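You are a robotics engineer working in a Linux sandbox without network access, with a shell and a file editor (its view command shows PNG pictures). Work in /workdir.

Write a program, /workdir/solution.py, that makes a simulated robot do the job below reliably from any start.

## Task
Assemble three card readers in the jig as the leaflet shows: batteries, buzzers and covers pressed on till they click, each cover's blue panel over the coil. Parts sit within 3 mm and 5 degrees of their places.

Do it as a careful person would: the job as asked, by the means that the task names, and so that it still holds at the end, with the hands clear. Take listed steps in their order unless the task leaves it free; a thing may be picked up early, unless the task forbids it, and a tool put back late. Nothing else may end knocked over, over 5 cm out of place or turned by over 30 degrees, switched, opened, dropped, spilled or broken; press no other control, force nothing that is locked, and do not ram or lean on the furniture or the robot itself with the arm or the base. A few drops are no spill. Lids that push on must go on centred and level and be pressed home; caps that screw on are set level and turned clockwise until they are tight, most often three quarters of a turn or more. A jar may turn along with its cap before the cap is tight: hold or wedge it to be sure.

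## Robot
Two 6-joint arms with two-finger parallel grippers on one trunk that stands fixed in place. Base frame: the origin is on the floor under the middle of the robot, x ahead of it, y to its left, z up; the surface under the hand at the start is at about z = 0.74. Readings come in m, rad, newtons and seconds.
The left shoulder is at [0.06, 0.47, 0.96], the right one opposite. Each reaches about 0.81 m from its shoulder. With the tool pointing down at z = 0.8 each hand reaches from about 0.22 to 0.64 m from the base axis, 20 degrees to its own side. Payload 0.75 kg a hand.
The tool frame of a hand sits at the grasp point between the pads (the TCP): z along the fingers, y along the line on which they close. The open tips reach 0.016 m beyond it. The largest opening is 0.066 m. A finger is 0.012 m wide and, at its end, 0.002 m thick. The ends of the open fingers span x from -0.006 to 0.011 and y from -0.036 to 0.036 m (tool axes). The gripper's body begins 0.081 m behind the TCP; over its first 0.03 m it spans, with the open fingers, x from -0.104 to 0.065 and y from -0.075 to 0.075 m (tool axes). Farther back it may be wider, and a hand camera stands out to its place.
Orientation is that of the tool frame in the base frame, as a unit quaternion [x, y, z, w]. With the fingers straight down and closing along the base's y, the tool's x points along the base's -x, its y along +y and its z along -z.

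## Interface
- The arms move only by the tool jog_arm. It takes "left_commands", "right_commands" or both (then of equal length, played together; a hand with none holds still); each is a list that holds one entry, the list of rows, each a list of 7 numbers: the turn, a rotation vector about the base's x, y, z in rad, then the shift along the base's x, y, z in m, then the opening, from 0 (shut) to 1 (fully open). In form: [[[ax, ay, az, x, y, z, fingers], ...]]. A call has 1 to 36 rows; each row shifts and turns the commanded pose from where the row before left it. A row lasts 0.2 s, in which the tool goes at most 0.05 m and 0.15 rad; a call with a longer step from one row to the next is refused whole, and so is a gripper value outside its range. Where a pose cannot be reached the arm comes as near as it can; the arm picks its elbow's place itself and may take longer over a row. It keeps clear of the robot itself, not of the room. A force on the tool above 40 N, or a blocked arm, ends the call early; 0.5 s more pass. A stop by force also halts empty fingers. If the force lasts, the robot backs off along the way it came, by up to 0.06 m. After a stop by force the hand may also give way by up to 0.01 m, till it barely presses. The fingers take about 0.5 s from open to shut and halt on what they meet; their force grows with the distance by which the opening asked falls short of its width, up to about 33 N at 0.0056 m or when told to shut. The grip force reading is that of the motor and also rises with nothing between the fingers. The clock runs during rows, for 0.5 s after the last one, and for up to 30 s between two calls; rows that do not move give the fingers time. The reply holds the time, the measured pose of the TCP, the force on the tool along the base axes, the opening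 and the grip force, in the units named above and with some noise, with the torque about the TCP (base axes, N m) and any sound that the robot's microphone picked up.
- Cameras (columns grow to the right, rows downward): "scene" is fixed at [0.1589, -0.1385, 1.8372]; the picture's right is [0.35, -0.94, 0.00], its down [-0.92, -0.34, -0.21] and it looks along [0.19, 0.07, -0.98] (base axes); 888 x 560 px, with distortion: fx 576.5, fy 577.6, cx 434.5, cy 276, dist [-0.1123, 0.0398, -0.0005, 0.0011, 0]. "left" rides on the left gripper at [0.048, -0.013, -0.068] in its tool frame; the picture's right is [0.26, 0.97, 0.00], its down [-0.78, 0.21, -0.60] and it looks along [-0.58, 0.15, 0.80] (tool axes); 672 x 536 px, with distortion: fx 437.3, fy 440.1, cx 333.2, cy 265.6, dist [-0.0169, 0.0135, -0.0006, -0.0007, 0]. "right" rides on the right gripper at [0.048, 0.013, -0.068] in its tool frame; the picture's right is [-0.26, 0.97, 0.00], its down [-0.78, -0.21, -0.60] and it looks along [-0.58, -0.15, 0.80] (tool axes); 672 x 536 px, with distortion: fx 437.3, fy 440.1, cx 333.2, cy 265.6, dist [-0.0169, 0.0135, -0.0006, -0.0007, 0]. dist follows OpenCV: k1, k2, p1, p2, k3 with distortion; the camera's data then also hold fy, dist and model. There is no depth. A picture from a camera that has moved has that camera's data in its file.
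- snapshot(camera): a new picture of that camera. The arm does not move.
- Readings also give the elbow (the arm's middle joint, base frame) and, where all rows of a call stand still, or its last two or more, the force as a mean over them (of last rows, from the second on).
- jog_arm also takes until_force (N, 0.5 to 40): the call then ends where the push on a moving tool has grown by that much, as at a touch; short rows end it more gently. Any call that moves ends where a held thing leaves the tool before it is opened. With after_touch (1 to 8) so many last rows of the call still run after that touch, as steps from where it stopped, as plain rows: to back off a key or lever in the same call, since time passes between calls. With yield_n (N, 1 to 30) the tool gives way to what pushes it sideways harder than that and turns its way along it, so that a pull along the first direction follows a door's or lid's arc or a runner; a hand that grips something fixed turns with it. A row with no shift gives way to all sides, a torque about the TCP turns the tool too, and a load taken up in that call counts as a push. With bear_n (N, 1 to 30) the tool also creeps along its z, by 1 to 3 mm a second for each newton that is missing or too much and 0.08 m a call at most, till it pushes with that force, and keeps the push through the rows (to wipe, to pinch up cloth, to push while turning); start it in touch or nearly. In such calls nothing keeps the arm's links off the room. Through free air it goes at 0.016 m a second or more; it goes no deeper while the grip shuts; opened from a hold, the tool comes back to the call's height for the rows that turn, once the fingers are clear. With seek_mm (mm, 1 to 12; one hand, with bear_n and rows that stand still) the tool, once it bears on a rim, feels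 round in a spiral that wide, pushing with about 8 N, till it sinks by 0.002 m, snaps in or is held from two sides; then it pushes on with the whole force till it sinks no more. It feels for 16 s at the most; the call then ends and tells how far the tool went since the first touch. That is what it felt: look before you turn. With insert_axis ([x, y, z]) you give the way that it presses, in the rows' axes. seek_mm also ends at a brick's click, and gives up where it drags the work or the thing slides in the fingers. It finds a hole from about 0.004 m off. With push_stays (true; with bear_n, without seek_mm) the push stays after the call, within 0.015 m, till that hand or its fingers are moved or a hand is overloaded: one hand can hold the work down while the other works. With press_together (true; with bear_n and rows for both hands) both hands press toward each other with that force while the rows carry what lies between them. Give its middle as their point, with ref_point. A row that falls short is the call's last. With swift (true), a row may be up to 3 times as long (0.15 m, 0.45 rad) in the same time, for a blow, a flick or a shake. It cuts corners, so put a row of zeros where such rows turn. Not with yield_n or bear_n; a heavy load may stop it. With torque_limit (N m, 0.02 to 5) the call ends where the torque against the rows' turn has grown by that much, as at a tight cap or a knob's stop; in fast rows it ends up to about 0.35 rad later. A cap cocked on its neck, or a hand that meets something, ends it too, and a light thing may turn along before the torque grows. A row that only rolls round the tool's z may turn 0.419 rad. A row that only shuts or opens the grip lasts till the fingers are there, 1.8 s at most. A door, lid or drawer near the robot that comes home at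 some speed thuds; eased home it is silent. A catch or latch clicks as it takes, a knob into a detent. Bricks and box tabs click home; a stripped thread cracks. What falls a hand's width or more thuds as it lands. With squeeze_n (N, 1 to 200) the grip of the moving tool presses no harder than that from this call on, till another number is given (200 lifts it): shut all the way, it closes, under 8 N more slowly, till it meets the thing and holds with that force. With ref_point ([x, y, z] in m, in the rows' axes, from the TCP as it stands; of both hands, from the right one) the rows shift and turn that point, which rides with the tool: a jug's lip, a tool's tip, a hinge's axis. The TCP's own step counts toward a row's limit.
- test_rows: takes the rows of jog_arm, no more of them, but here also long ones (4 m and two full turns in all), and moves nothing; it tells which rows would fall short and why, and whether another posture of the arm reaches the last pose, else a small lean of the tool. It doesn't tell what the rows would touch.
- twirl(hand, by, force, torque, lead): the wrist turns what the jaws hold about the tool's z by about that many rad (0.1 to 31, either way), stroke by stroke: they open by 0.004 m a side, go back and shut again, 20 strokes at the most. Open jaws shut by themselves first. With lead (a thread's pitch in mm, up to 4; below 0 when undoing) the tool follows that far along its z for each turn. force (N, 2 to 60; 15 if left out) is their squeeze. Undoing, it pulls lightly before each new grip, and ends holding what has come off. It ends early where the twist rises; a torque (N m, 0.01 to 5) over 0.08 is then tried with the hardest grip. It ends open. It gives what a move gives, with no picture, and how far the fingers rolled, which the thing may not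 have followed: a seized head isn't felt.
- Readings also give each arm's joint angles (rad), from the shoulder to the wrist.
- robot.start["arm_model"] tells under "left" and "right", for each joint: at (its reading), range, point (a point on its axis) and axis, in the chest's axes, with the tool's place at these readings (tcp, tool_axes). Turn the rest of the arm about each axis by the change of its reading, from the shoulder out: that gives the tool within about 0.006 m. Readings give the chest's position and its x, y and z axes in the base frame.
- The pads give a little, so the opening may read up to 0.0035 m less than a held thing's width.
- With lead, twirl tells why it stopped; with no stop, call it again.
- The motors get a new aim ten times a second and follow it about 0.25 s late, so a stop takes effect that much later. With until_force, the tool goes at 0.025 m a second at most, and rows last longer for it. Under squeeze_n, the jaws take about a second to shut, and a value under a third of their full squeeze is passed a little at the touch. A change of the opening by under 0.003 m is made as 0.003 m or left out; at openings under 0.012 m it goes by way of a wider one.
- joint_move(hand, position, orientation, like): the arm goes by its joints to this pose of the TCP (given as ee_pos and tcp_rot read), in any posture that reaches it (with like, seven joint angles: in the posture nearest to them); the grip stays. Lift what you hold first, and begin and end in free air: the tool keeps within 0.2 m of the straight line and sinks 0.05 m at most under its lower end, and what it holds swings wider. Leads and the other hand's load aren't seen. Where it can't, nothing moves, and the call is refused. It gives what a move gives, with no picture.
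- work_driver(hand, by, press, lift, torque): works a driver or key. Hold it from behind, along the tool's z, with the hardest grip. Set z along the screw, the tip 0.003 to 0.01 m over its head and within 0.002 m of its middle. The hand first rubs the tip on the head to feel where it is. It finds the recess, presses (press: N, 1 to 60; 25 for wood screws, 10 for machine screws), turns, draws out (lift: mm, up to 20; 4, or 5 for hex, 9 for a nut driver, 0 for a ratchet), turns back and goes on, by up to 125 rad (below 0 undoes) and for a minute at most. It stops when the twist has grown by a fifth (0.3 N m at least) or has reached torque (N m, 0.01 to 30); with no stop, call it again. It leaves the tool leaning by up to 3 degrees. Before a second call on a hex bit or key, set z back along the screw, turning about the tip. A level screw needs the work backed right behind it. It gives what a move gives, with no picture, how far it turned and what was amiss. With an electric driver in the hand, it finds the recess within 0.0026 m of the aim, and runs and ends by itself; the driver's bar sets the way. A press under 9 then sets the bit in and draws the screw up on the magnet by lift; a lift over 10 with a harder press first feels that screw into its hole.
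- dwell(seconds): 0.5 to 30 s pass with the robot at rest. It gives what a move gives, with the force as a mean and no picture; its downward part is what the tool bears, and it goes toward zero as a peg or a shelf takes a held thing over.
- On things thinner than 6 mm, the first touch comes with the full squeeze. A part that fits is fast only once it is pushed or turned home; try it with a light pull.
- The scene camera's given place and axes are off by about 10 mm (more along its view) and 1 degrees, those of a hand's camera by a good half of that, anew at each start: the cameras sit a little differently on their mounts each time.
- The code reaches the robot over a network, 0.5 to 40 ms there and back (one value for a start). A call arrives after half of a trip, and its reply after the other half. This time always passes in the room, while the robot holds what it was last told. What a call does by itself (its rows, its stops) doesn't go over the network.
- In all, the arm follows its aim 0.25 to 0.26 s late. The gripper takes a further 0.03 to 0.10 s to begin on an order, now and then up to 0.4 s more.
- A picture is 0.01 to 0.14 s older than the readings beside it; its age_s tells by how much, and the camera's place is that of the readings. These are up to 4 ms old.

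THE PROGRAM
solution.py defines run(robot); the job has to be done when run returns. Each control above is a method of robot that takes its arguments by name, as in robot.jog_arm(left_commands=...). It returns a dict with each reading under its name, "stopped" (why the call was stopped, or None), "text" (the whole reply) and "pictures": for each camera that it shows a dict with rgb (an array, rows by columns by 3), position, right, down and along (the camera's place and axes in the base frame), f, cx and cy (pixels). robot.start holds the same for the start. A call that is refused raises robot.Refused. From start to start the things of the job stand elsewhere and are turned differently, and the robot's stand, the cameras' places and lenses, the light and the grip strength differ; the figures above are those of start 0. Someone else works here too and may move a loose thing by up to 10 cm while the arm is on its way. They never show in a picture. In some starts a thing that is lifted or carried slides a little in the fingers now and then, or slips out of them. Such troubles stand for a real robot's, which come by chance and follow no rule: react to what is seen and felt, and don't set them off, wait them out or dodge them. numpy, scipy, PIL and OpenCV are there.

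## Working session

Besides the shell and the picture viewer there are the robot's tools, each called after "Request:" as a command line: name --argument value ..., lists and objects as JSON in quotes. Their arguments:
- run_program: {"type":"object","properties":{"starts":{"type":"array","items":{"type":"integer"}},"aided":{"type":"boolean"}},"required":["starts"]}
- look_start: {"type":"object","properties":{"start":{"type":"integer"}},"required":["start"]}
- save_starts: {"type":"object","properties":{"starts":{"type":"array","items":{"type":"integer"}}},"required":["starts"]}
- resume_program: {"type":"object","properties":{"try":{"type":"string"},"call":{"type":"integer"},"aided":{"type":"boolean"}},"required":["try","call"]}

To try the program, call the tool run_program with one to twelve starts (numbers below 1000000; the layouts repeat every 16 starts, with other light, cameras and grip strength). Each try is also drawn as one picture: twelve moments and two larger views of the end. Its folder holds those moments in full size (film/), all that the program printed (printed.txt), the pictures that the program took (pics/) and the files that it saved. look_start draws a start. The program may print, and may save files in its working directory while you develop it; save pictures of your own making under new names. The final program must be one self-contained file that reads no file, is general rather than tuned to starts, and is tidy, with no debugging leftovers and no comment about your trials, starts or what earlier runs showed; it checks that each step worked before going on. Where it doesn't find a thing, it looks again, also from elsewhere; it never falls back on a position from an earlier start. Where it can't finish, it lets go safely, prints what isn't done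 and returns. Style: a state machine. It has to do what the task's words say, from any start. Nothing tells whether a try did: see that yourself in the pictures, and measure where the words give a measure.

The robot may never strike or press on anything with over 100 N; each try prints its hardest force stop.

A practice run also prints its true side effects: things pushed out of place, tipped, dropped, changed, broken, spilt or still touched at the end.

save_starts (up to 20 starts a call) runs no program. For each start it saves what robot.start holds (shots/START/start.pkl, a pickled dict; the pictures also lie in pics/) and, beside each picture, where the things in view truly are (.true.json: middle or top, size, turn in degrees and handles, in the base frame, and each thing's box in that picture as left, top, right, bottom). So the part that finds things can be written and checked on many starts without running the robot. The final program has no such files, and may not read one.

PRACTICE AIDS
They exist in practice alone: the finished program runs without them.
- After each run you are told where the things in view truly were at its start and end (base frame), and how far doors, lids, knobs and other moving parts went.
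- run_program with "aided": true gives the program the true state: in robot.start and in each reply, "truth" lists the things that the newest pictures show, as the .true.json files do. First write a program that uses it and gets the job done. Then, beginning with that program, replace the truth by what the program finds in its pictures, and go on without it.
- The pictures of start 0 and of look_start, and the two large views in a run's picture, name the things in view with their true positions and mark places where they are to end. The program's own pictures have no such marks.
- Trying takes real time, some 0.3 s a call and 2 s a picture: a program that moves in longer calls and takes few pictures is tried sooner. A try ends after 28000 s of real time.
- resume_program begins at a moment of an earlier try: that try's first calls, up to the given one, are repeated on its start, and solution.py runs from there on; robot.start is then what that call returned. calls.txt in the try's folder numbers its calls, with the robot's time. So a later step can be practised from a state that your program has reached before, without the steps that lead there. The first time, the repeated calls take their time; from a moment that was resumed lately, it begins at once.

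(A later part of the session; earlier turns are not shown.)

```bash
cd /workdir; ls; wc -l src/* dev/*; cat src/a_geo.py src/b_shape.py
```

```text
dev
pics
runs
shots
solution.py
src
start0
v
   79 src/a_geo.py
  113 src/b_shape.py
   84 src/c_parts.py
  137 src/d_view.py
   39 dev/base0.py
    8 dev/c1.py
   34 dev/c2.py
   69 dev/ch.pkl
   13 dev/col.py
   26 dev/e1.py
   27 dev/e2.py
   20 dev/e3.py
   13 dev/f1.py
   25 dev/f2.py
   39 dev/f3.py
   44 dev/f4.py
   23 dev/f5.py
   30 dev/f6.py
    6 dev/fing.pkl
   11 dev/fing2.pkl
    7 dev/j1.py
   55 dev/j2.py
    7 dev/j3.py
   18 dev/kin0.py
    9 dev/mont.py
    7 dev/parts.pkl
   99 dev/tools.py
 1042 total
import cv2
import numpy as np
from scipy.spatial.transform import Rotation

MM = 0.001
DEG = np.pi / 180
TABLE_Z = 0.74
UP = np.array([0.0, 0.0, 1.0])


# ---------------------------------------------------------------- geometry

def spin(vector):
    return cv2.Rodrigues(np.array(vector, float))[0]


def rot_x(angle):
    return spin([angle, 0, 0])


def rot_y(angle):
    return spin([0, angle, 0])


def rot_z(angle):
    return spin([0, 0, angle])


def turn_of(matrix):
    return Rotation.from_matrix(matrix[:3, :3]).as_rotvec()


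def frame(position=(0, 0, 0), rotation=None):
    pose = np.eye(4)
    pose[:3, 3] = position
    if rotation is not None:
        pose[:3, :3] = rotation
    return pose


def inv(pose):
    return frame(-pose[:3, :3].T @ pose[:3, 3], pose[:3, :3].T)


def carry(pose, points):
    return np.asarray(points) @ pose[:3, :3].T + pose[:3, 3]


def step(six):
    return frame(six[:3], spin(six[3:]))


def six_of(pose):
    return np.r_[pose[:3, 3], turn_of(pose)]


def shifted(pose, shift):
    return frame(pose[:3, 3] + shift, pose[:3, :3])


def yaw_of(pose):
    return np.arctan2(pose[1, 0] - pose[0, 1], pose[0, 0] + pose[1, 1])


def tilt_of(pose):
    return np.arccos(np.clip(pose[2, 2], -1, 1))


def wrap(angle, period=2 * np.pi):
    return (angle + period / 2) % period - period / 2


def norm(vector):
    return np.linalg.norm(vector, axis=-1)


def unit(vector):
    return vector / np.maximum(norm(vector), 1e-12)[..., None]


# ------------------------------------------------------------------ shapes

PAINTS = {
    'table': (170, 142, 118), 'grey': (152, 152, 158), 'gold': (175, 140, 60), 'white': (225, 222, 220),
    'navy': (62, 80, 135), 'blue': (72, 115, 180), 'sky': (115, 175, 222), 'yellow': (215, 190, 45),
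    'green': (155, 170, 110), 'pale': (185, 192, 165), 'black': (48, 46, 48), 'finger': (48, 46, 46),
    'mat': (48, 45, 58), 'shade': (120, 120, 126),
}
PAINT_INDEX = {name: i for i, name in enumerate(PAINTS)}
PAINT_RGB = np.array(list(PAINTS.values()), float)


def rect(x0, x1, y0, y1):
    return np.array([[x0, y0], [x1, y0], [x1, y1], [x0, y1]], float)


def rounded(x0, x1, y0, y1, radius, steps=4):
    centres = rect(x0 + radius, x1 - radius, y0 + radius, y1 - radius)
    angles = np.pi * (1 + np.arange(4)[:, None] / 2 + np.linspace(0, 0.5, steps + 1))
    return (centres[:, None] + radius * np.stack([np.cos(angles), np.sin(angles)], -1)).reshape(-1, 2)


def circle(x, y, radius, steps=24):
    angles = np.arange(steps) * 2 * np.pi / steps
    return np.c_[x + radius * np.cos(angles), y + radius * np.sin(angles)]


class Shape:
    """A union of convex prisms, given in mm, with the edges that a camera can see."""

    def __init__(self):
        self.planes, self.paints, self.edges, self.sides, self.corners = [], [], [], [], []

    def prism(self, paint, outline, z0, z1, top=None, edges=True, flat=False):
        count = len(outline)
        low = np.c_[outline, np.full(count, z0)] * MM
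        high = np.c_[outline if top is None else top, np.full(count, z1)] * MM
        low_next, high_next = np.roll(low, -1, 0), np.roll(high, -1, 0)
        walls = unit(np.cross(low_next - low + high_next - high, high - low))
        self.planes.append(np.vstack([np.c_[walls, (walls * low).sum(1)], [*UP, z1 * MM], [*-UP, -z0 * MM]]))
        self.paints.append(PAINT_INDEX[paint])
        self.corners.append(np.vstack([low, high]))
        if edges:
            ups = np.tile(UP, (count, 1))
            self.edges.append(np.stack([high, high_next], 1))
            self.sides.append(np.stack([walls, ups], 1))
            if not flat:
                self.edges += [np.stack([low, low_next], 1), np.stack([low, high], 1)]
                self.sides += [np.stack([walls, -ups], 1), np.stack([walls, np.roll(walls, 1, 0)], 1)]
        return self

    def box(self, paint, x0, x1, y0, y1, z0, z1):
        return self.prism(paint, rect(*sorted((x0, x1)), *sorted((y0, y1))), z0, z1)

    def wall(self, paint, x0, x1, y0, y1, z0, z1, slope, cuts):
        """A box whose top `slope` mm are drawn in by `cuts` on its four sides."""
        outer = np.array([x0, x1, y0, y1], float)
        inner = outer + np.array(cuts) * np.sign([x1 - x0, x0 - x1, y1 - y0, y0 - y1])
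        outlines = [rect(*sorted(o[:2]), *sorted(o[2:])) for o in (outer, inner)]
        return self.prism(paint, outlines[0], z0, z1 - slope).prism(paint, outlines[0], z1 - slope, z1, outlines[1])

    def mark(self, paint, outline, z):
        return self.prism(paint, outline, z - 0.02, z + 0.03, flat=True)

    def done(self):
        self.starts = np.cumsum([0] + [len(p) for p in self.planes[:-1]])
        self.solid_of = np.repeat(np.arange(len(self.planes)), [len(p) for p in self.planes])
        self.planes = np.vstack(self.planes).astype(np.float32)
        self.paints = np.array(self.paints)
        self.edges, self.sides = np.vstack(self.edges), np.vstack(self.sides)
        corners = np.vstack(self.corners)
        self.low, self.high = corners.min(0), corners.max(0)
        return self

    def cast(self, origin, rays):
        """Depth, paint and normal of the first hit of each ray; the depth is infinite at a miss."""
        depth, paint, normal = np.full(len(rays), np.inf), np.zeros(len(rays), int), np.zeros((len(rays), 3))
        with np.errstate(divide='ignore', invalid='ignore'):
            a, b = (self.low - origin) / rays, (self.high - origin) / rays
            near = np.flatnonzero(np.minimum(a, b).max(1) <= np.maximum(a, b).min(1))
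            if len(near) == 0:
                return depth, paint, normal
            rate = self.planes[:, :3] @ rays[near].T.astype(np.float32)
            reach = (self.planes[:, 3] - self.planes[:, :3] @ origin).astype(np.float32)[:, None] / rate
        entering = np.where(rate < 0, reach, np.float32(-9))
        leaving = np.where(rate >= 0, reach, np.float32(9))
        ends = np.r_[self.starts[1:], len(self.planes)]
        enter = np.array([entering[a:b].max(0) for a, b in zip(self.starts, ends)])
        leave = np.array([leaving[a:b].min(0) for a, b in zip(self.starts, ends)])
        enter[~((enter <= leave) & (leave > 0))] = np.inf
        solid = enter.argmin(0)
        entering[self.solid_of[:, None] != solid] = -99
        depth[near] = np.maximum(enter.min(0), 0)
        paint[near] = self.paints[solid]
        normal[near] = self.planes[entering.argmax(0), :3]
        return depth, paint, normal

    def outline(self, eye, spacing):
        """Edge numbers and fractions along them of points on the creases and silhouettes seen from `eye`."""
        facing = np.einsum('esk,ek->es', self.sides, eye - self.edges.mean(1)) > 0
        crease = (self.sides[:, 0] * self.sides[:, 1]).sum(1) < np.cos(25 * DEG)
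        shown = np.flatnonzero((facing[:, 0] != facing[:, 1]) | (facing.all(1) & crease))
        lengths = norm(self.edges[shown, 1] - self.edges[shown, 0])
        counts = np.diff(np.floor(np.r_[0, np.cumsum(lengths)] / spacing)).astype(int)
        edge = np.repeat(shown, counts)
        rank = np.arange(len(edge)) - np.repeat(np.cumsum(counts) - counts, counts)
        return edge, (rank + 0.5) / np.repeat(counts, counts)

    def along(self, edge, fraction):
        start, span = self.edges[edge, 0], self.edges[edge, 1] - self.edges[edge, 0]
        return start + fraction[:, None] * span, unit(span)
```

```bash
cd /workdir; cat src/c_parts.py src/d_view.py dev/tools.py dev/base0.py dev/kin0.py
```

```text
# Part frames: x to the right, y toward the coil end, z up from the underside; mm.

NEST_PITCH = 90
PAD_TOP = 14.7


def jig_shape():
    shape = Shape().wall('blue', -135, 135, -75, 75, 0, 10, 1, (1, 1, 1, 1))
    for x in (-NEST_PITCH, 0, NEST_PITCH):
        shape.box('white', x - 20, x + 20, -46, 46, 10, PAD_TOP)
        shape.wall('yellow', x - 5, x + 5, -61.9, -49.9, 10, 21, 2.5, (1.5,) * 4)
        for a in (-1, 1):
            for b in (-1, 1):
                shape.wall('white', x + a * 27.6, x + a * 32.6, b * 40, b * 61.6, 10, 20.9, 2.8, (1.7,) * 4)
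                shape.wall('white', x + a * 14, x + a * 32.6, b * 56.6, b * 61.6, 10, 20.9, 2.8, (1.7,) * 4)
    return shape.done()


def chassis_shape():
    shape, rim = Shape(), rounded(-27, 27, -56, 56, 4)
    shape.prism('grey', np.vstack([[[-27, -49], [27, -49]], rim[10:]]), 0.3, 8.9)
    shape.prism('grey', np.vstack([rim[:5], [[-6.1, -56], [-6.1, -49], [-27, -49]]]), 0.3, 8.9)
    shape.prism('grey', np.vstack([rim[5:10], [[27, -49], [6.1, -49], [6.1, -56]]]), 0.3, 8.9)
    shape.box('grey', -15.85, 15.85, -1.85, 45.9, 8.9, 11.9)
    tall, low = (8.9, 18, 1.7, (0.95,) * 4), (8.9, 13.9, 1.5, (0.72,) * 4)
    shape.wall('grey', -24.4, 24.4, 50.65, 53.4, *tall).wall('grey', -24.4, -21.65, 38, 53.4, *tall)
    shape.wall('grey', 11.65, 24.4, 34.65, 53.4, *tall)
    for k in (-1, 1):
        shape.wall('grey', k * 21.65, k * 24.4, -9.4, 2.85, *tall).wall('grey', k * 10.1, k * 24.4, -9.4, -6.65, *tall)
        shape.wall('grey', -12.5 + k * 9.6, -12.5 + k * 11.7, -48.8, -11.4, *low)
        shape.wall('grey', -24.2, -0.8, -30.1 + k * 16.6, -30.1 + k * 18.7, *low)
        shape.wall('grey', k * 12.15, k * 24.4, -53.4, -50.4, 8.9, 14.4, 1.5, (0.9,) * 4)
        shape.mark('gold', rect(-15.5, -9.5, -32.1 + k * 11, -28.1 + k * 11), 8.9)
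    shape.prism('grey', circle(12.5, -32.05, 10.85), 8.9, 14.1).mark('shade', circle(12.5, -32.05, 8.4), 14.1)
    return shape.done()


def board_shape():
    def oval(a, b):
        ring = circle(0, 0, 1)
        return np.sign(ring) * np.abs(ring) ** 0.78 * [a, b] + [-4.75, 14.35]

    shape = Shape().box('green', -21, 21, -28, 12, 0, 2.4).box('green', -21, 11.05, 12, 28, 0, 2.4)
    shape.prism('black', oval(13.35, 10.25), 2.4, 8.3).mark('pale', oval(10.15, 7.1), 8.3)
    shape.box('black', -12.2, -3.45, -18.4, -9.5, 2.4, 4.2).box('black', 9.5, 16.45, -0.5, 4.5, 2.4, 3.7)
    return shape.box('black', 7.2, 12.9, -20.9, -16.9, 2.4, 3.8).done()


def battery_shape():
    body = rect(-9, 9, -16, 16)
    shape = Shape().prism('sky', rect(-7.8, 7.8, -14.8, 14.8), 0, 2, body).prism('sky', body, 2, 14)
    return shape.prism('sky', body, 14, 15, rect(-8.3, 8.3, -15.3, 15.3)).done()


def buzzer_shape():
    shape = Shape().prism('black', circle(0, 0, 7, 32), 0, 1.5, circle(0, 0, 8, 32))
    return shape.prism('black', circle(0, 0, 8, 32), 1.5, 14).mark('gold', circle(0, 0, 1.7, 12), 14).done()


def cover_shape():
    shape = Shape().prism('white', rounded(-27, 27, -56, 56, 4), 0.2, 21)
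    shape.mark('navy', rounded(-21.9, 21.9, 11.35, 51.2, 3.9), 21)
    for y in (-26, -30, -34, -38):
        shape.mark('black', rect(6.05, 19.05, y - 0.6, y + 0.6), 21)
    return shape.done()


def finger_section(opening, back):
    """The outline of one finger, `back` mm behind its tip, in the tool's frame."""
    return rect(-1.53 - 0.36 * back, 8.5 + 0.2 * back, opening / 2 + 0.1 * back, opening / 2 + 1.67 + 0.43 * back)


def fingers_shape(opening):
    shape = Shape()
    for side in (1, -1):
        tip, middle, root = ((finger_section(opening / MM, back) * [1, side])[::side] for back in (0, 46, 66))
        shape.prism('finger', middle, -30, 16, tip).prism('finger', root, -50, -30, middle, edges=False)
    return shape.done()


SHAPES = {'jig': jig_shape(), 'chassis': chassis_shape(), 'board': board_shape(), 'battery': battery_shape(),
          'buzzer': buzzer_shape(), 'cover': cover_shape()}


# ------------------------------------------------------------------ vision

CONTRAST = np.array([[0.33, 0.34, 0.33], [0.9, 0.0, -0.9], [-0.6, 1.2, -0.6]], np.float32)


class View:
    """A picture with its lens. `pose` is the camera's frame (right, down, along) in the base frame."""

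    def __init__(self, picture):
        self.rgb = np.ascontiguousarray(picture['rgb'])
        self.size = np.array(self.rgb.shape[1::-1])
        self.focal = np.array([picture['f'], picture.get('fy', picture['f'])])
        self.centre = np.array([picture['cx'], picture['cy']])
        self.dist = np.array(picture.get('dist', np.zeros(5)), float)
        axes = np.array([picture['right'], picture['down'], picture['along']]).T
        self.given = frame(picture['position'], Rotation.from_matrix(axes).as_matrix())
        self.pose = self.given
        smooth = cv2.GaussianBlur(self.rgb.astype(np.float32), (0, 0), 0.7)
        self.tones = smooth @ CONTRAST.T * np.float32(130 / max(np.percentile(smooth[::4, ::4].mean(2), 70), 40))

    def pixels(self, points):
        """Pixels of points given in the camera's frame."""
        flat = np.clip(points[..., :2] / np.maximum(points[..., 2:], 1e-4), -1.3, 1.3)
        x, y = flat[..., 0], flat[..., 1]
        k1, k2, p1, p2, k3 = self.dist
        r2 = x * x + y * y
        gain = 1 + r2 * (k1 + r2 * (k2 + r2 * k3))
        bent = np.stack([x * gain + 2 * p1 * x * y + p2 * (r2 + 2 * x * x),
                         y * gain + p1 * (r2 + 2 * y * y) + 2 * p2 * x * y], -1)
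        return bent * self.focal + self.centre

    def rays(self, pixels):
        """Rays of unit depth through pixels, in the camera's frame."""
        lens = np.array([[self.focal[0], 0, self.centre[0]], [0, self.focal[1], self.centre[1]], [0, 0, 1]])
        flat = cv2.undistortPoints(np.array(pixels, float).reshape(-1, 1, 2), lens, self.dist)[:, 0]
        return np.c_[flat, np.ones(len(flat))]

    def inside(self, pixels, border=0):
        return ((pixels >= border) & (pixels <= self.size - 1 - border)).all(-1)

    def on_plane(self, pixels, z):
        rays = self.rays(pixels) @ self.pose[:3, :3].T
        return self.pose[:3, 3] + rays * ((z - self.pose[2, 3]) / np.minimum(rays[:, 2], -1e-3))[:, None]


def first_hits(scene, rays):
    """Casts camera rays into a scene: a list of (shape, its pose in the camera's frame)."""
    depth, paint = np.full(len(rays), np.inf), np.zeros(len(rays), int)
    normal, owner = np.zeros((len(rays), 3)), np.full(len(rays), -1)
    for number, (shape, pose) in enumerate(scene):
        d, p, n = shape.cast(inv(pose)[:3, 3], rays @ pose[:3, :3])
        closer = d < depth
        depth[closer], paint[closer], owner[closer] = d[closer], p[closer], number
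        normal[closer] = n[closer] @ pose[:3, :3].T
    return depth, paint, normal, owner


class Outline:
    """Points on the visible edges of one shape of a scene, with the change of tone expected across each."""

    def __init__(self, view, scene, number, pitch=6.0, margin=5.0):
        shape, pose = scene[number]
        eye = inv(pose)[:3, 3]
        distance = max(norm(np.clip(eye, shape.low, shape.high) - eye), 0.05)
        edge, fraction = shape.outline(eye, pitch * distance / view.focal[0])
        points, tangents = shape.along(edge, fraction)
        seen = carry(pose, points)
        keep = (seen[:, 2] > 0.015) & view.inside(view.pixels(seen), 4)
        edge, fraction, points, tangents, seen = (a[keep] for a in (edge, fraction, points, tangents, seen))
        across = np.c_[self.normals(view, pose, points, tangents) / view.focal, np.zeros(len(points))]
        rays = seen / seen[:, 2:]
        hits = first_hits(scene, np.vstack([rays - 0.6 * across, rays + 0.6 * across]))
        depth, paint, normal, owner = (a.reshape(2, len(points), *a.shape[1:]) for a in hits)
        up = view.pose[2, :3]
        normal[owner < 0] = up
        tone = PAINT_RGB[paint] * (0.74 + 0.26 * (normal @ up))[..., None]
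        with np.errstate(invalid='ignore'):
            drop = np.nan_to_num(depth - depth.min(0), posinf=1.0)
        tone *= np.where(drop > 0.002, 0.88, 1.0)[..., None]
        change = (tone[1] - tone[0]) @ CONTRAST.T
        slack = 0.0006 + 0.006 * seen[:, 2]
        keep = (depth.min(0) > seen[:, 2] - 2 * slack) & (norm(change) > 8)
        keep &= ((owner == number) & (np.abs(depth - seen[:, 2]) < 2 * slack)).any(0)
        others = [item for k, item in enumerate(scene) if k != number]
        if others and margin:
            for offset in ((1, 0), (-1, 0), (0, 1), (0, -1)):
                near = first_hits(others, rays[keep] + np.r_[margin * np.array(offset) / view.focal, 0])[0]
                keep[keep] = near > seen[keep, 2] - 0.004
        self.edge, self.fraction = edge[keep], fraction[keep]
        self.points, self.tangents, self.change = points[keep], tangents[keep], change[keep]
        self.open_air = (owner < 0).any(0)[keep]

    @staticmethod
    def normals(view, pose, points, tangents):
        way = unit(view.pixels(carry(pose, points + 1e-4 * tangents)) - view.pixels(carry(pose, points)))
        return np.c_[way[:, 1], -way[:, 0]]

    def responses(self, view, pose, reach):
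        """How well the picture shows each edge at whole pixel offsets across it."""
        pixels = view.pixels(carry(pose, self.points))
        normals = self.normals(view, pose, self.points, self.tangents)
        offsets = np.arange(-reach - 2, reach + 3)
        grid = pixels[:, None] + offsets[:, None] * normals[:, None]
        sideways = np.c_[-normals[:, 1], normals[:, 0]][:, None]
        profile = sum(cv2.remap(view.tones, (grid + k * sideways).astype(np.float32), None, cv2.INTER_LINEAR,
                                borderMode=cv2.BORDER_REPLICATE) for k in (-1.5, 0, 1.5)) / 3
        slope = (profile[:, 2:] - profile[:, :-2]) / 2
        agreement = (slope * unit(self.change)[:, None]).sum(-1)
        response = np.maximum(agreement, 0) * np.sqrt(np.maximum(agreement, 0) / (norm(slope) + 1e-6))
        return pixels, normals, response

    def match(self, view, pose, reach):
        """The nearest fitting edge of the picture for each point: pixels, normals and weights."""
        if len(self.points) == 0:
            return np.zeros((0, 2)), np.zeros((0, 2)), np.zeros(0)
        pixels, normals, response = self.responses(view, pose, reach)
        before, here, after = response[:, :-2], response[:, 1:-1], response[:, 2:]
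        offsets = np.arange(-reach, reach + 1)
        expected = np.clip(0.22 * norm(self.change), 4, 25)[:, None]
        merit = np.minimum(here / expected, 1 + 0.15 * here / expected) * ((here >= before) & (here > after))
        best = (merit * np.exp(-0.5 * (offsets / (0.8 * reach)) ** 2)).argmax(1)
        rows = np.arange(len(best))
        a, b, c = before[rows, best], here[rows, best], after[rows, best]
        offset = offsets[best] + np.clip(0.5 * (a - c) / np.minimum(a - 2 * b + c, -1e-6), -0.5, 0.5)
        weight = np.clip((b - 1.5) / 8, 0, 1) * np.clip(merit[rows, best] * 2 - 0.3, 0, 1)
        return pixels + offset[:, None] * normals, normals, weight


def edge_terms(view, pose, points, found, normals):
    """Distances in pixels from projected points to their edges, and their rates for a step in the shape's frame."""
    seen = carry(pose, points)
    miss = ((view.pixels(seen) - found) * normals).sum(1)
    pull = normals * view.focal / seen[:, 2:]
    pull = np.c_[pull, -(pull * seen[:, :2]).sum(1) / seen[:, 2]] @ pose[:3, :3]
    return miss, np.c_[pull, np.cross(points, pull)]

import sys,os,pickle,json,glob,time
for _f in sorted(glob.glob('/workdir/src/*.py')):
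    exec(compile(open(_f).read(),_f,'exec'))
np.set_printoptions(precision=3,suppress=True,linewidth=200)
def loadlog(run): return pickle.load(open(glob.glob(f'/workdir/runs/{run}*/log.pkl')[0],'rb'))
def loadstart(i): return pickle.load(open(f'/workdir/shots/{i}/start.pkl','rb'))
def toolpose(l,h): return frame(l[h+'_ee_pos'],Rotation.from_quat(l[h+'_tcp_rot']).as_matrix())
def draw(view,items,f=2,crop=None,flip=True):
    """items: list of (pixels, colour)"""
    im=cv2.resize(view.rgb[:,:,::-1],None,fx=f,fy=f,interpolation=cv2.INTER_CUBIC)
    for px,col in items:
        for p in (px+0.5)*f-0.5:
            if np.all(np.abs(p)<5000): cv2.circle(im,(int(round(p[0]*16)),int(round(p[1]*16))),14,col,-1,cv2.LINE_AA,4)
    if crop is not None:
        x0,y0,x1,y1=(np.array(crop)*f).astype(int); im=im[max(y0,0):y1,max(x0,0):x1]
    return np.ascontiguousarray(im[::-1,::-1]) if flip else im
def grid(ims,cols,out,w=None):
    if w: ims=[cv2.resize(i,(w,int(i.shape[0]*w/i.shape[1])),interpolation=cv2.INTER_AREA) for i in ims]
    H=max(i.shape[0] for i in ims); W=max(i.shape[1] for i in ims)
    ims=[np.pad(i,((0,H-i.shape[0]),(0,W-i.shape[1]),(0,0))) for i in ims]
    while len(ims)%cols: ims.append(ims[0]*0)
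    cv2.imwrite('/workdir/v/'+out,np.vstack([np.hstack(ims[i:i+cols]) for i in range(0,len(ims),cols)]))
def ortho(view,pose,z,x0,x1,y0,y1,s=10,ticks=5):
    """rectified picture of plane z (mm) of the shape frame; pose = shape in camera"""
    X,Y=np.meshgrid(np.arange(x0*s,x1*s)/s,np.arange(y1*s,y0*s,-1)/s)
    px=view.pixels(carry(pose,np.stack([X,Y,np.full_like(X,z)],-1)*MM))
    im=cv2.remap(view.rgb[:,:,::-1],px.astype(np.float32),None,cv2.INTER_CUBIC)
    for x in range(int(np.ceil(x0/ticks))*ticks,x1,ticks):
        for y in range(int(np.ceil(y0/ticks))*ticks,y1,ticks):
            cv2.circle(im,((x-x0)*s,(y1-y)*s),1,(0,0,255),-1)
        if x%(2*ticks)==0: cv2.putText(im,str(x),((x-x0)*s-8,12),0,0.45,(0,0,255))
    for y in range(int(np.ceil(y0/ticks))*ticks,y1,ticks):
        if y%(2*ticks)==0: cv2.putText(im,str(y),(0,(y1-y)*s+4),0,0.45,(0,0,255))
    return im
def bundle(build,params,free,views,poses,reaches=(8,5,3,3,2),occl=None,prior=0.3,pitch=5,verbose=True,anchor=None,air=False):
    """joint fit of shape parameters and per-view poses"""
    params=dict(params); poses=list(poses)
    for reach in reaches:
        shape=build(params); obs=[]
        for k,v in enumerate(views):
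            o=Outline(v,[(shape,poses[k])]+(occl[k] if occl else []),0,pitch); f_,n_,w_=o.match(v,poses[k],reach); obs.append((o,f_,n_,w_*o.open_air if air else w_))
        for it in range(3):
            shape=build(params); alt=[build({**params,n:params[n]+0.01}) for n in free]
            n=len(free)+6*len(views); H=np.zeros((n,n)); g=np.zeros(n); ms=[]
            for k,v in enumerate(views):
                o,found,nor,w=obs[k]
                P=shape.along(o.edge,o.fraction)[0]
                miss,J=edge_terms(v,poses[k],P,found,nor)
                Jp=np.array([((a.along(o.edge,o.fraction)[0]-P)*J[:,:3]).sum(1)/0.01 for a in alt]).reshape(len(free),len(P)).T
                w=w/(1+(miss/(0.25*reach))**2)**1.5; A=np.c_[Jp,J]; ix=np.r_[:len(free),len(free)+6*k+np.arange(6)]
                H[np.ix_(ix,ix)]+=A.T@(A*w[:,None]); g[ix]+=A.T@(w*miss); ms.append((len(miss),np.mean((np.abs(miss)<1)&(obs[k][3]>0.1))))
            H[np.diag_indices(n)]+=np.r_[np.full(len(free),1/prior**2),np.tile([1e4]*3+[300]*3,len(views))]
            if anchor is not None:
                for k in range(len(views)):
                    ix=len(free)+6*k+np.arange(6); wv=1/np.array(anchor[1])**2; H[ix,ix]+=wv; g[ix]+=wv*six_of(inv(anchor[0][k])@poses[k])
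            d=-np.linalg.solve(H,g)
            for i,nm in enumerate(free): params[nm]+=d[i]
            for k in range(len(views)): poses[k]=poses[k]@step(d[len(free)+6*k:][:6])
    if verbose:
        sd=np.sqrt(np.diag(np.linalg.inv(H)))
        print(' '.join('%d:%.2f'%m for m in ms)); print(', '.join('%s=%.2f(%.2f)'%(nm,params[nm],sd[i]) for i,nm in enumerate(free)))
    return params,poses
def pnp(v,obj,px,flipped=True):
    px=np.array(px,float)
    if flipped: px=v.size-1-px
    ok,r,t=cv2.solvePnP(np.array(obj,float)*MM,v.rays(px)[:,:2].copy(),np.eye(3),None,flags=cv2.SOLVEPNP_SQPNP)
    return frame(t[:,0],spin(r[:,0]))
def coarse(v,scene,k=0,R=70):
    """image-plane translation search"""
    sh,pose=scene[k]; o=Outline(v,scene,k,8); px,n,resp=o.responses(v,pose,int(R*1.42)); c=resp.shape[1]//2
    resp=cv2.GaussianBlur(np.minimum(resp/np.clip(0.22*norm(o.change),4,25)[:,None],1).astype(np.float32),(15,1),2.5)
    d=np.stack(np.meshgrid(np.arange(-R,R+1,2),np.arange(-R,R+1,2)),-1).reshape(-1,2)
    sc=resp[np.arange(len(px)),np.round(d@n.T).astype(int)+c].sum(1); b=d[sc.argmax()]
    a=unit(pose[:3,3]); b2=unit(v.rays([v.pixels(pose[:3,3])+b])[0]); return frame(rotation=spin(np.cross(a,b2)))@pose
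def refine(v,scene,k=0,reaches=(12,8,5,3),sig=(.02,.1)):
    sh,pose=scene[k]; p0=pose; scene=list(scene)
    for reach in reaches:
        scene[k]=(sh,pose); o=Outline(v,scene,k); f,n,w=o.match(v,pose,reach)
        for it in range(4):
            m,J=edge_terms(v,pose,o.points,f,n); ww=w/(1+(m/(0.3*reach))**2)**1.5; W=1/np.repeat(sig,3)**2*10
            pose=pose@step(-np.linalg.solve(J.T@(J*ww[:,None])+np.diag(W),J.T@(ww*m)+W*six_of(inv(p0)@pose)))
    return pose,np.mean((np.abs(m)<1)&(w>.1))
def fingers(w):
    s=Shape(); Lg=50
    for sg in (1,-1):
        def sec(d):
            o=rect(-1.53-.36*d,8.5+.2*d,w/2+.1*d,w/2+1.67+.43*d)
            return o if sg>0 else (o*[1,-1])[::-1]
        s.prism('finger',sec(Lg),16-Lg,16,sec(0)); s.prism('finger',sec(Lg+12),4-Lg,16-Lg,sec(Lg),edges=False)
    return s.done()
_FP=pickle.load(open('/workdir/dev/fing2.pkl','rb'))[1]
def toolincam(start,h): return _FP[2*start+(h=='right')]@frame([-.0035,0,0])
def logviews(run,idx,start=0):
    L=loadlog(run); V=[]
    for i in idx:
        h=L[i]['cam']; v=View(L[i]['reply']['pictures'][h]); v.hand=h; v.last=L[i]['last']
        M=frame([0.0473,-0.0128,-0.0675] if h=='left' else [0.0473,0.0127,-0.0687],(inv(toolpose(v.last,h))@v.given)[:3,:3])
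        v.tool=v.given@inv(M); v.pose=v.tool@inv(toolincam(start,h)); v.fing=(fingers(v.last[h+'_gripper_width']*1e3),toolincam(start,h)); V.append(v)
    return V
import numpy as np, pickle, cv2, os, time
from scipy.spatial.transform import Rotation as Rot
def down(yaw=0.0, pitch=0.0):
    return Rot.from_euler('z', yaw, degrees=True) * Rot.from_euler('y', -pitch, degrees=True) * Rot.from_quat([0,1,0,0])
class B:
    def __init__(s, robot):
        s.r = robot; s.last = robot.start; s.log=[]; s.n=0
        s.cmd = {h:(np.array(s.last[h+'_ee_pos']), Rot.from_quat(s.last[h+'_tcp_rot'])) for h in ('left','right')}
        s.g = {'left':1.0,'right':1.0}
    def pose(s,h): return np.array(s.last[h+'_ee_pos']), Rot.from_quat(s.last[h+'_tcp_rot'])
    def jog(s,h,rows,**k):
        s.last = s.r.jog_arm(**{h+'_commands':[[list(map(float,r)) for r in rows]]},**k)
        return s.last
    def go(s,h,p,R=None,g=None,step=0.04,frm='cmd',**k):
        p0,R0 = s.cmd[h] if frm=='cmd' else s.pose(h)
        if R is None: R=R0
        if g is not None: s.g[h]=g
        d=np.array(p)-p0; w=(R*R0.inv()).as_rotvec()
        n=int(max(1,np.ceil(np.linalg.norm(d)/step),np.ceil(np.linalg.norm(w)/0.14)))
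        r=s.jog(h,[[*(w/n),*(d/n),s.g[h]]]*n,**k)
        s.cmd[h]=(np.array(p,float),R)
        pm,Rm=s.pose(h)
        print('go',h,np.round(p,4),'err mm',np.round((pm-p)*1e3,1),'deg',np.round(np.degrees((Rm*R.inv()).as_rotvec()),2),'F',r[h+'_force'],'w',r[h+'_gripper_width'],'stop',r['stopped'],list(r.get('pictures',{}).keys()),'t',r['t'])
        return r
    def snap(s,c,tag=''):
        r=s.r.snapshot(camera=c)
        s.log.append(dict(tag=tag,cam=c,reply=r,last={k:v for k,v in s.last.items() if k!='pictures'}))
        return r
    def save(s):
        pickle.dump(s.log,open('log.pkl','wb'))
CAM={'left':(np.array([0.0473,-0.0128,-0.0675]),np.array([-0.5763,0.1525,0.8028])),'right':(np.array([0.0473,0.0127,-0.0687]),np.array([-0.5763,-0.1535,0.8027]))}
SH={'left':np.array([0.06,0.47,0.96]),'right':np.array([0.06,-0.47,0.96])}
def stretch(h,p,R): return np.linalg.norm(p-0.1997*R.apply([0,0,1])-SH[h])
def view(b,h,tgt,yaw,pitch,dist,tag,roll=0,off=(0,0)):
    R=down(yaw,pitch)*Rot.from_euler('x',roll,degrees=True); c,a=CAM[h]
    p=np.array(tgt)-dist*R.apply(a)-R.apply(c)
    if stretch(h,p,R)>0.597 or p[2]<0.79:
        print('skip',tag,yaw,pitch,p,stretch(h,p,R)); return
    b.go(h,p,R); b.snap(h,tag)
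import numpy as np
from scipy.spatial.transform import Rotation as Rot
def rx(a): c,s=np.cos(a),np.sin(a); return np.array([[1,0,0],[0,c,-s],[0,s,c]])
def ry(a): c,s=np.cos(a),np.sin(a); return np.array([[c,0,s],[0,1,0],[-s,0,c]])
def rz(a): c,s=np.cos(a),np.sin(a); return np.array([[c,-s,0],[s,c,0],[0,0,1]])
class Arm:
    def __init__(s,m,chest):
        k=[0,1,3,4,5,6]
        s.at=np.array(m['at'])[k]; s.pt=np.array(m['point'])[k]+chest; s.ax=np.array(m['axis'])[k]; s.ax/=np.linalg.norm(s.ax,axis=1)[:,None]
        s.rng=np.array(m['range'])[k]
        s.tcp=np.array(m['tcp'])+chest; s.R=Rot.from_matrix(np.array(m['tool_axes']).T).as_matrix()
    def fk(s,q):
        R=np.eye(3); t=np.zeros(3); P=[];A=[]
        for i in range(6):
            P.append(R@s.pt[i]+t); A.append(R@s.ax[i])
            Ri=Rot.from_rotvec(s.ax[i]*(q[i]-s.at[i])).as_matrix()
            t=t+R@(s.pt[i]-Ri@s.pt[i]); R=R@Ri
        return R@s.tcp+t, R@s.R, np.array(P), np.array(A)
```

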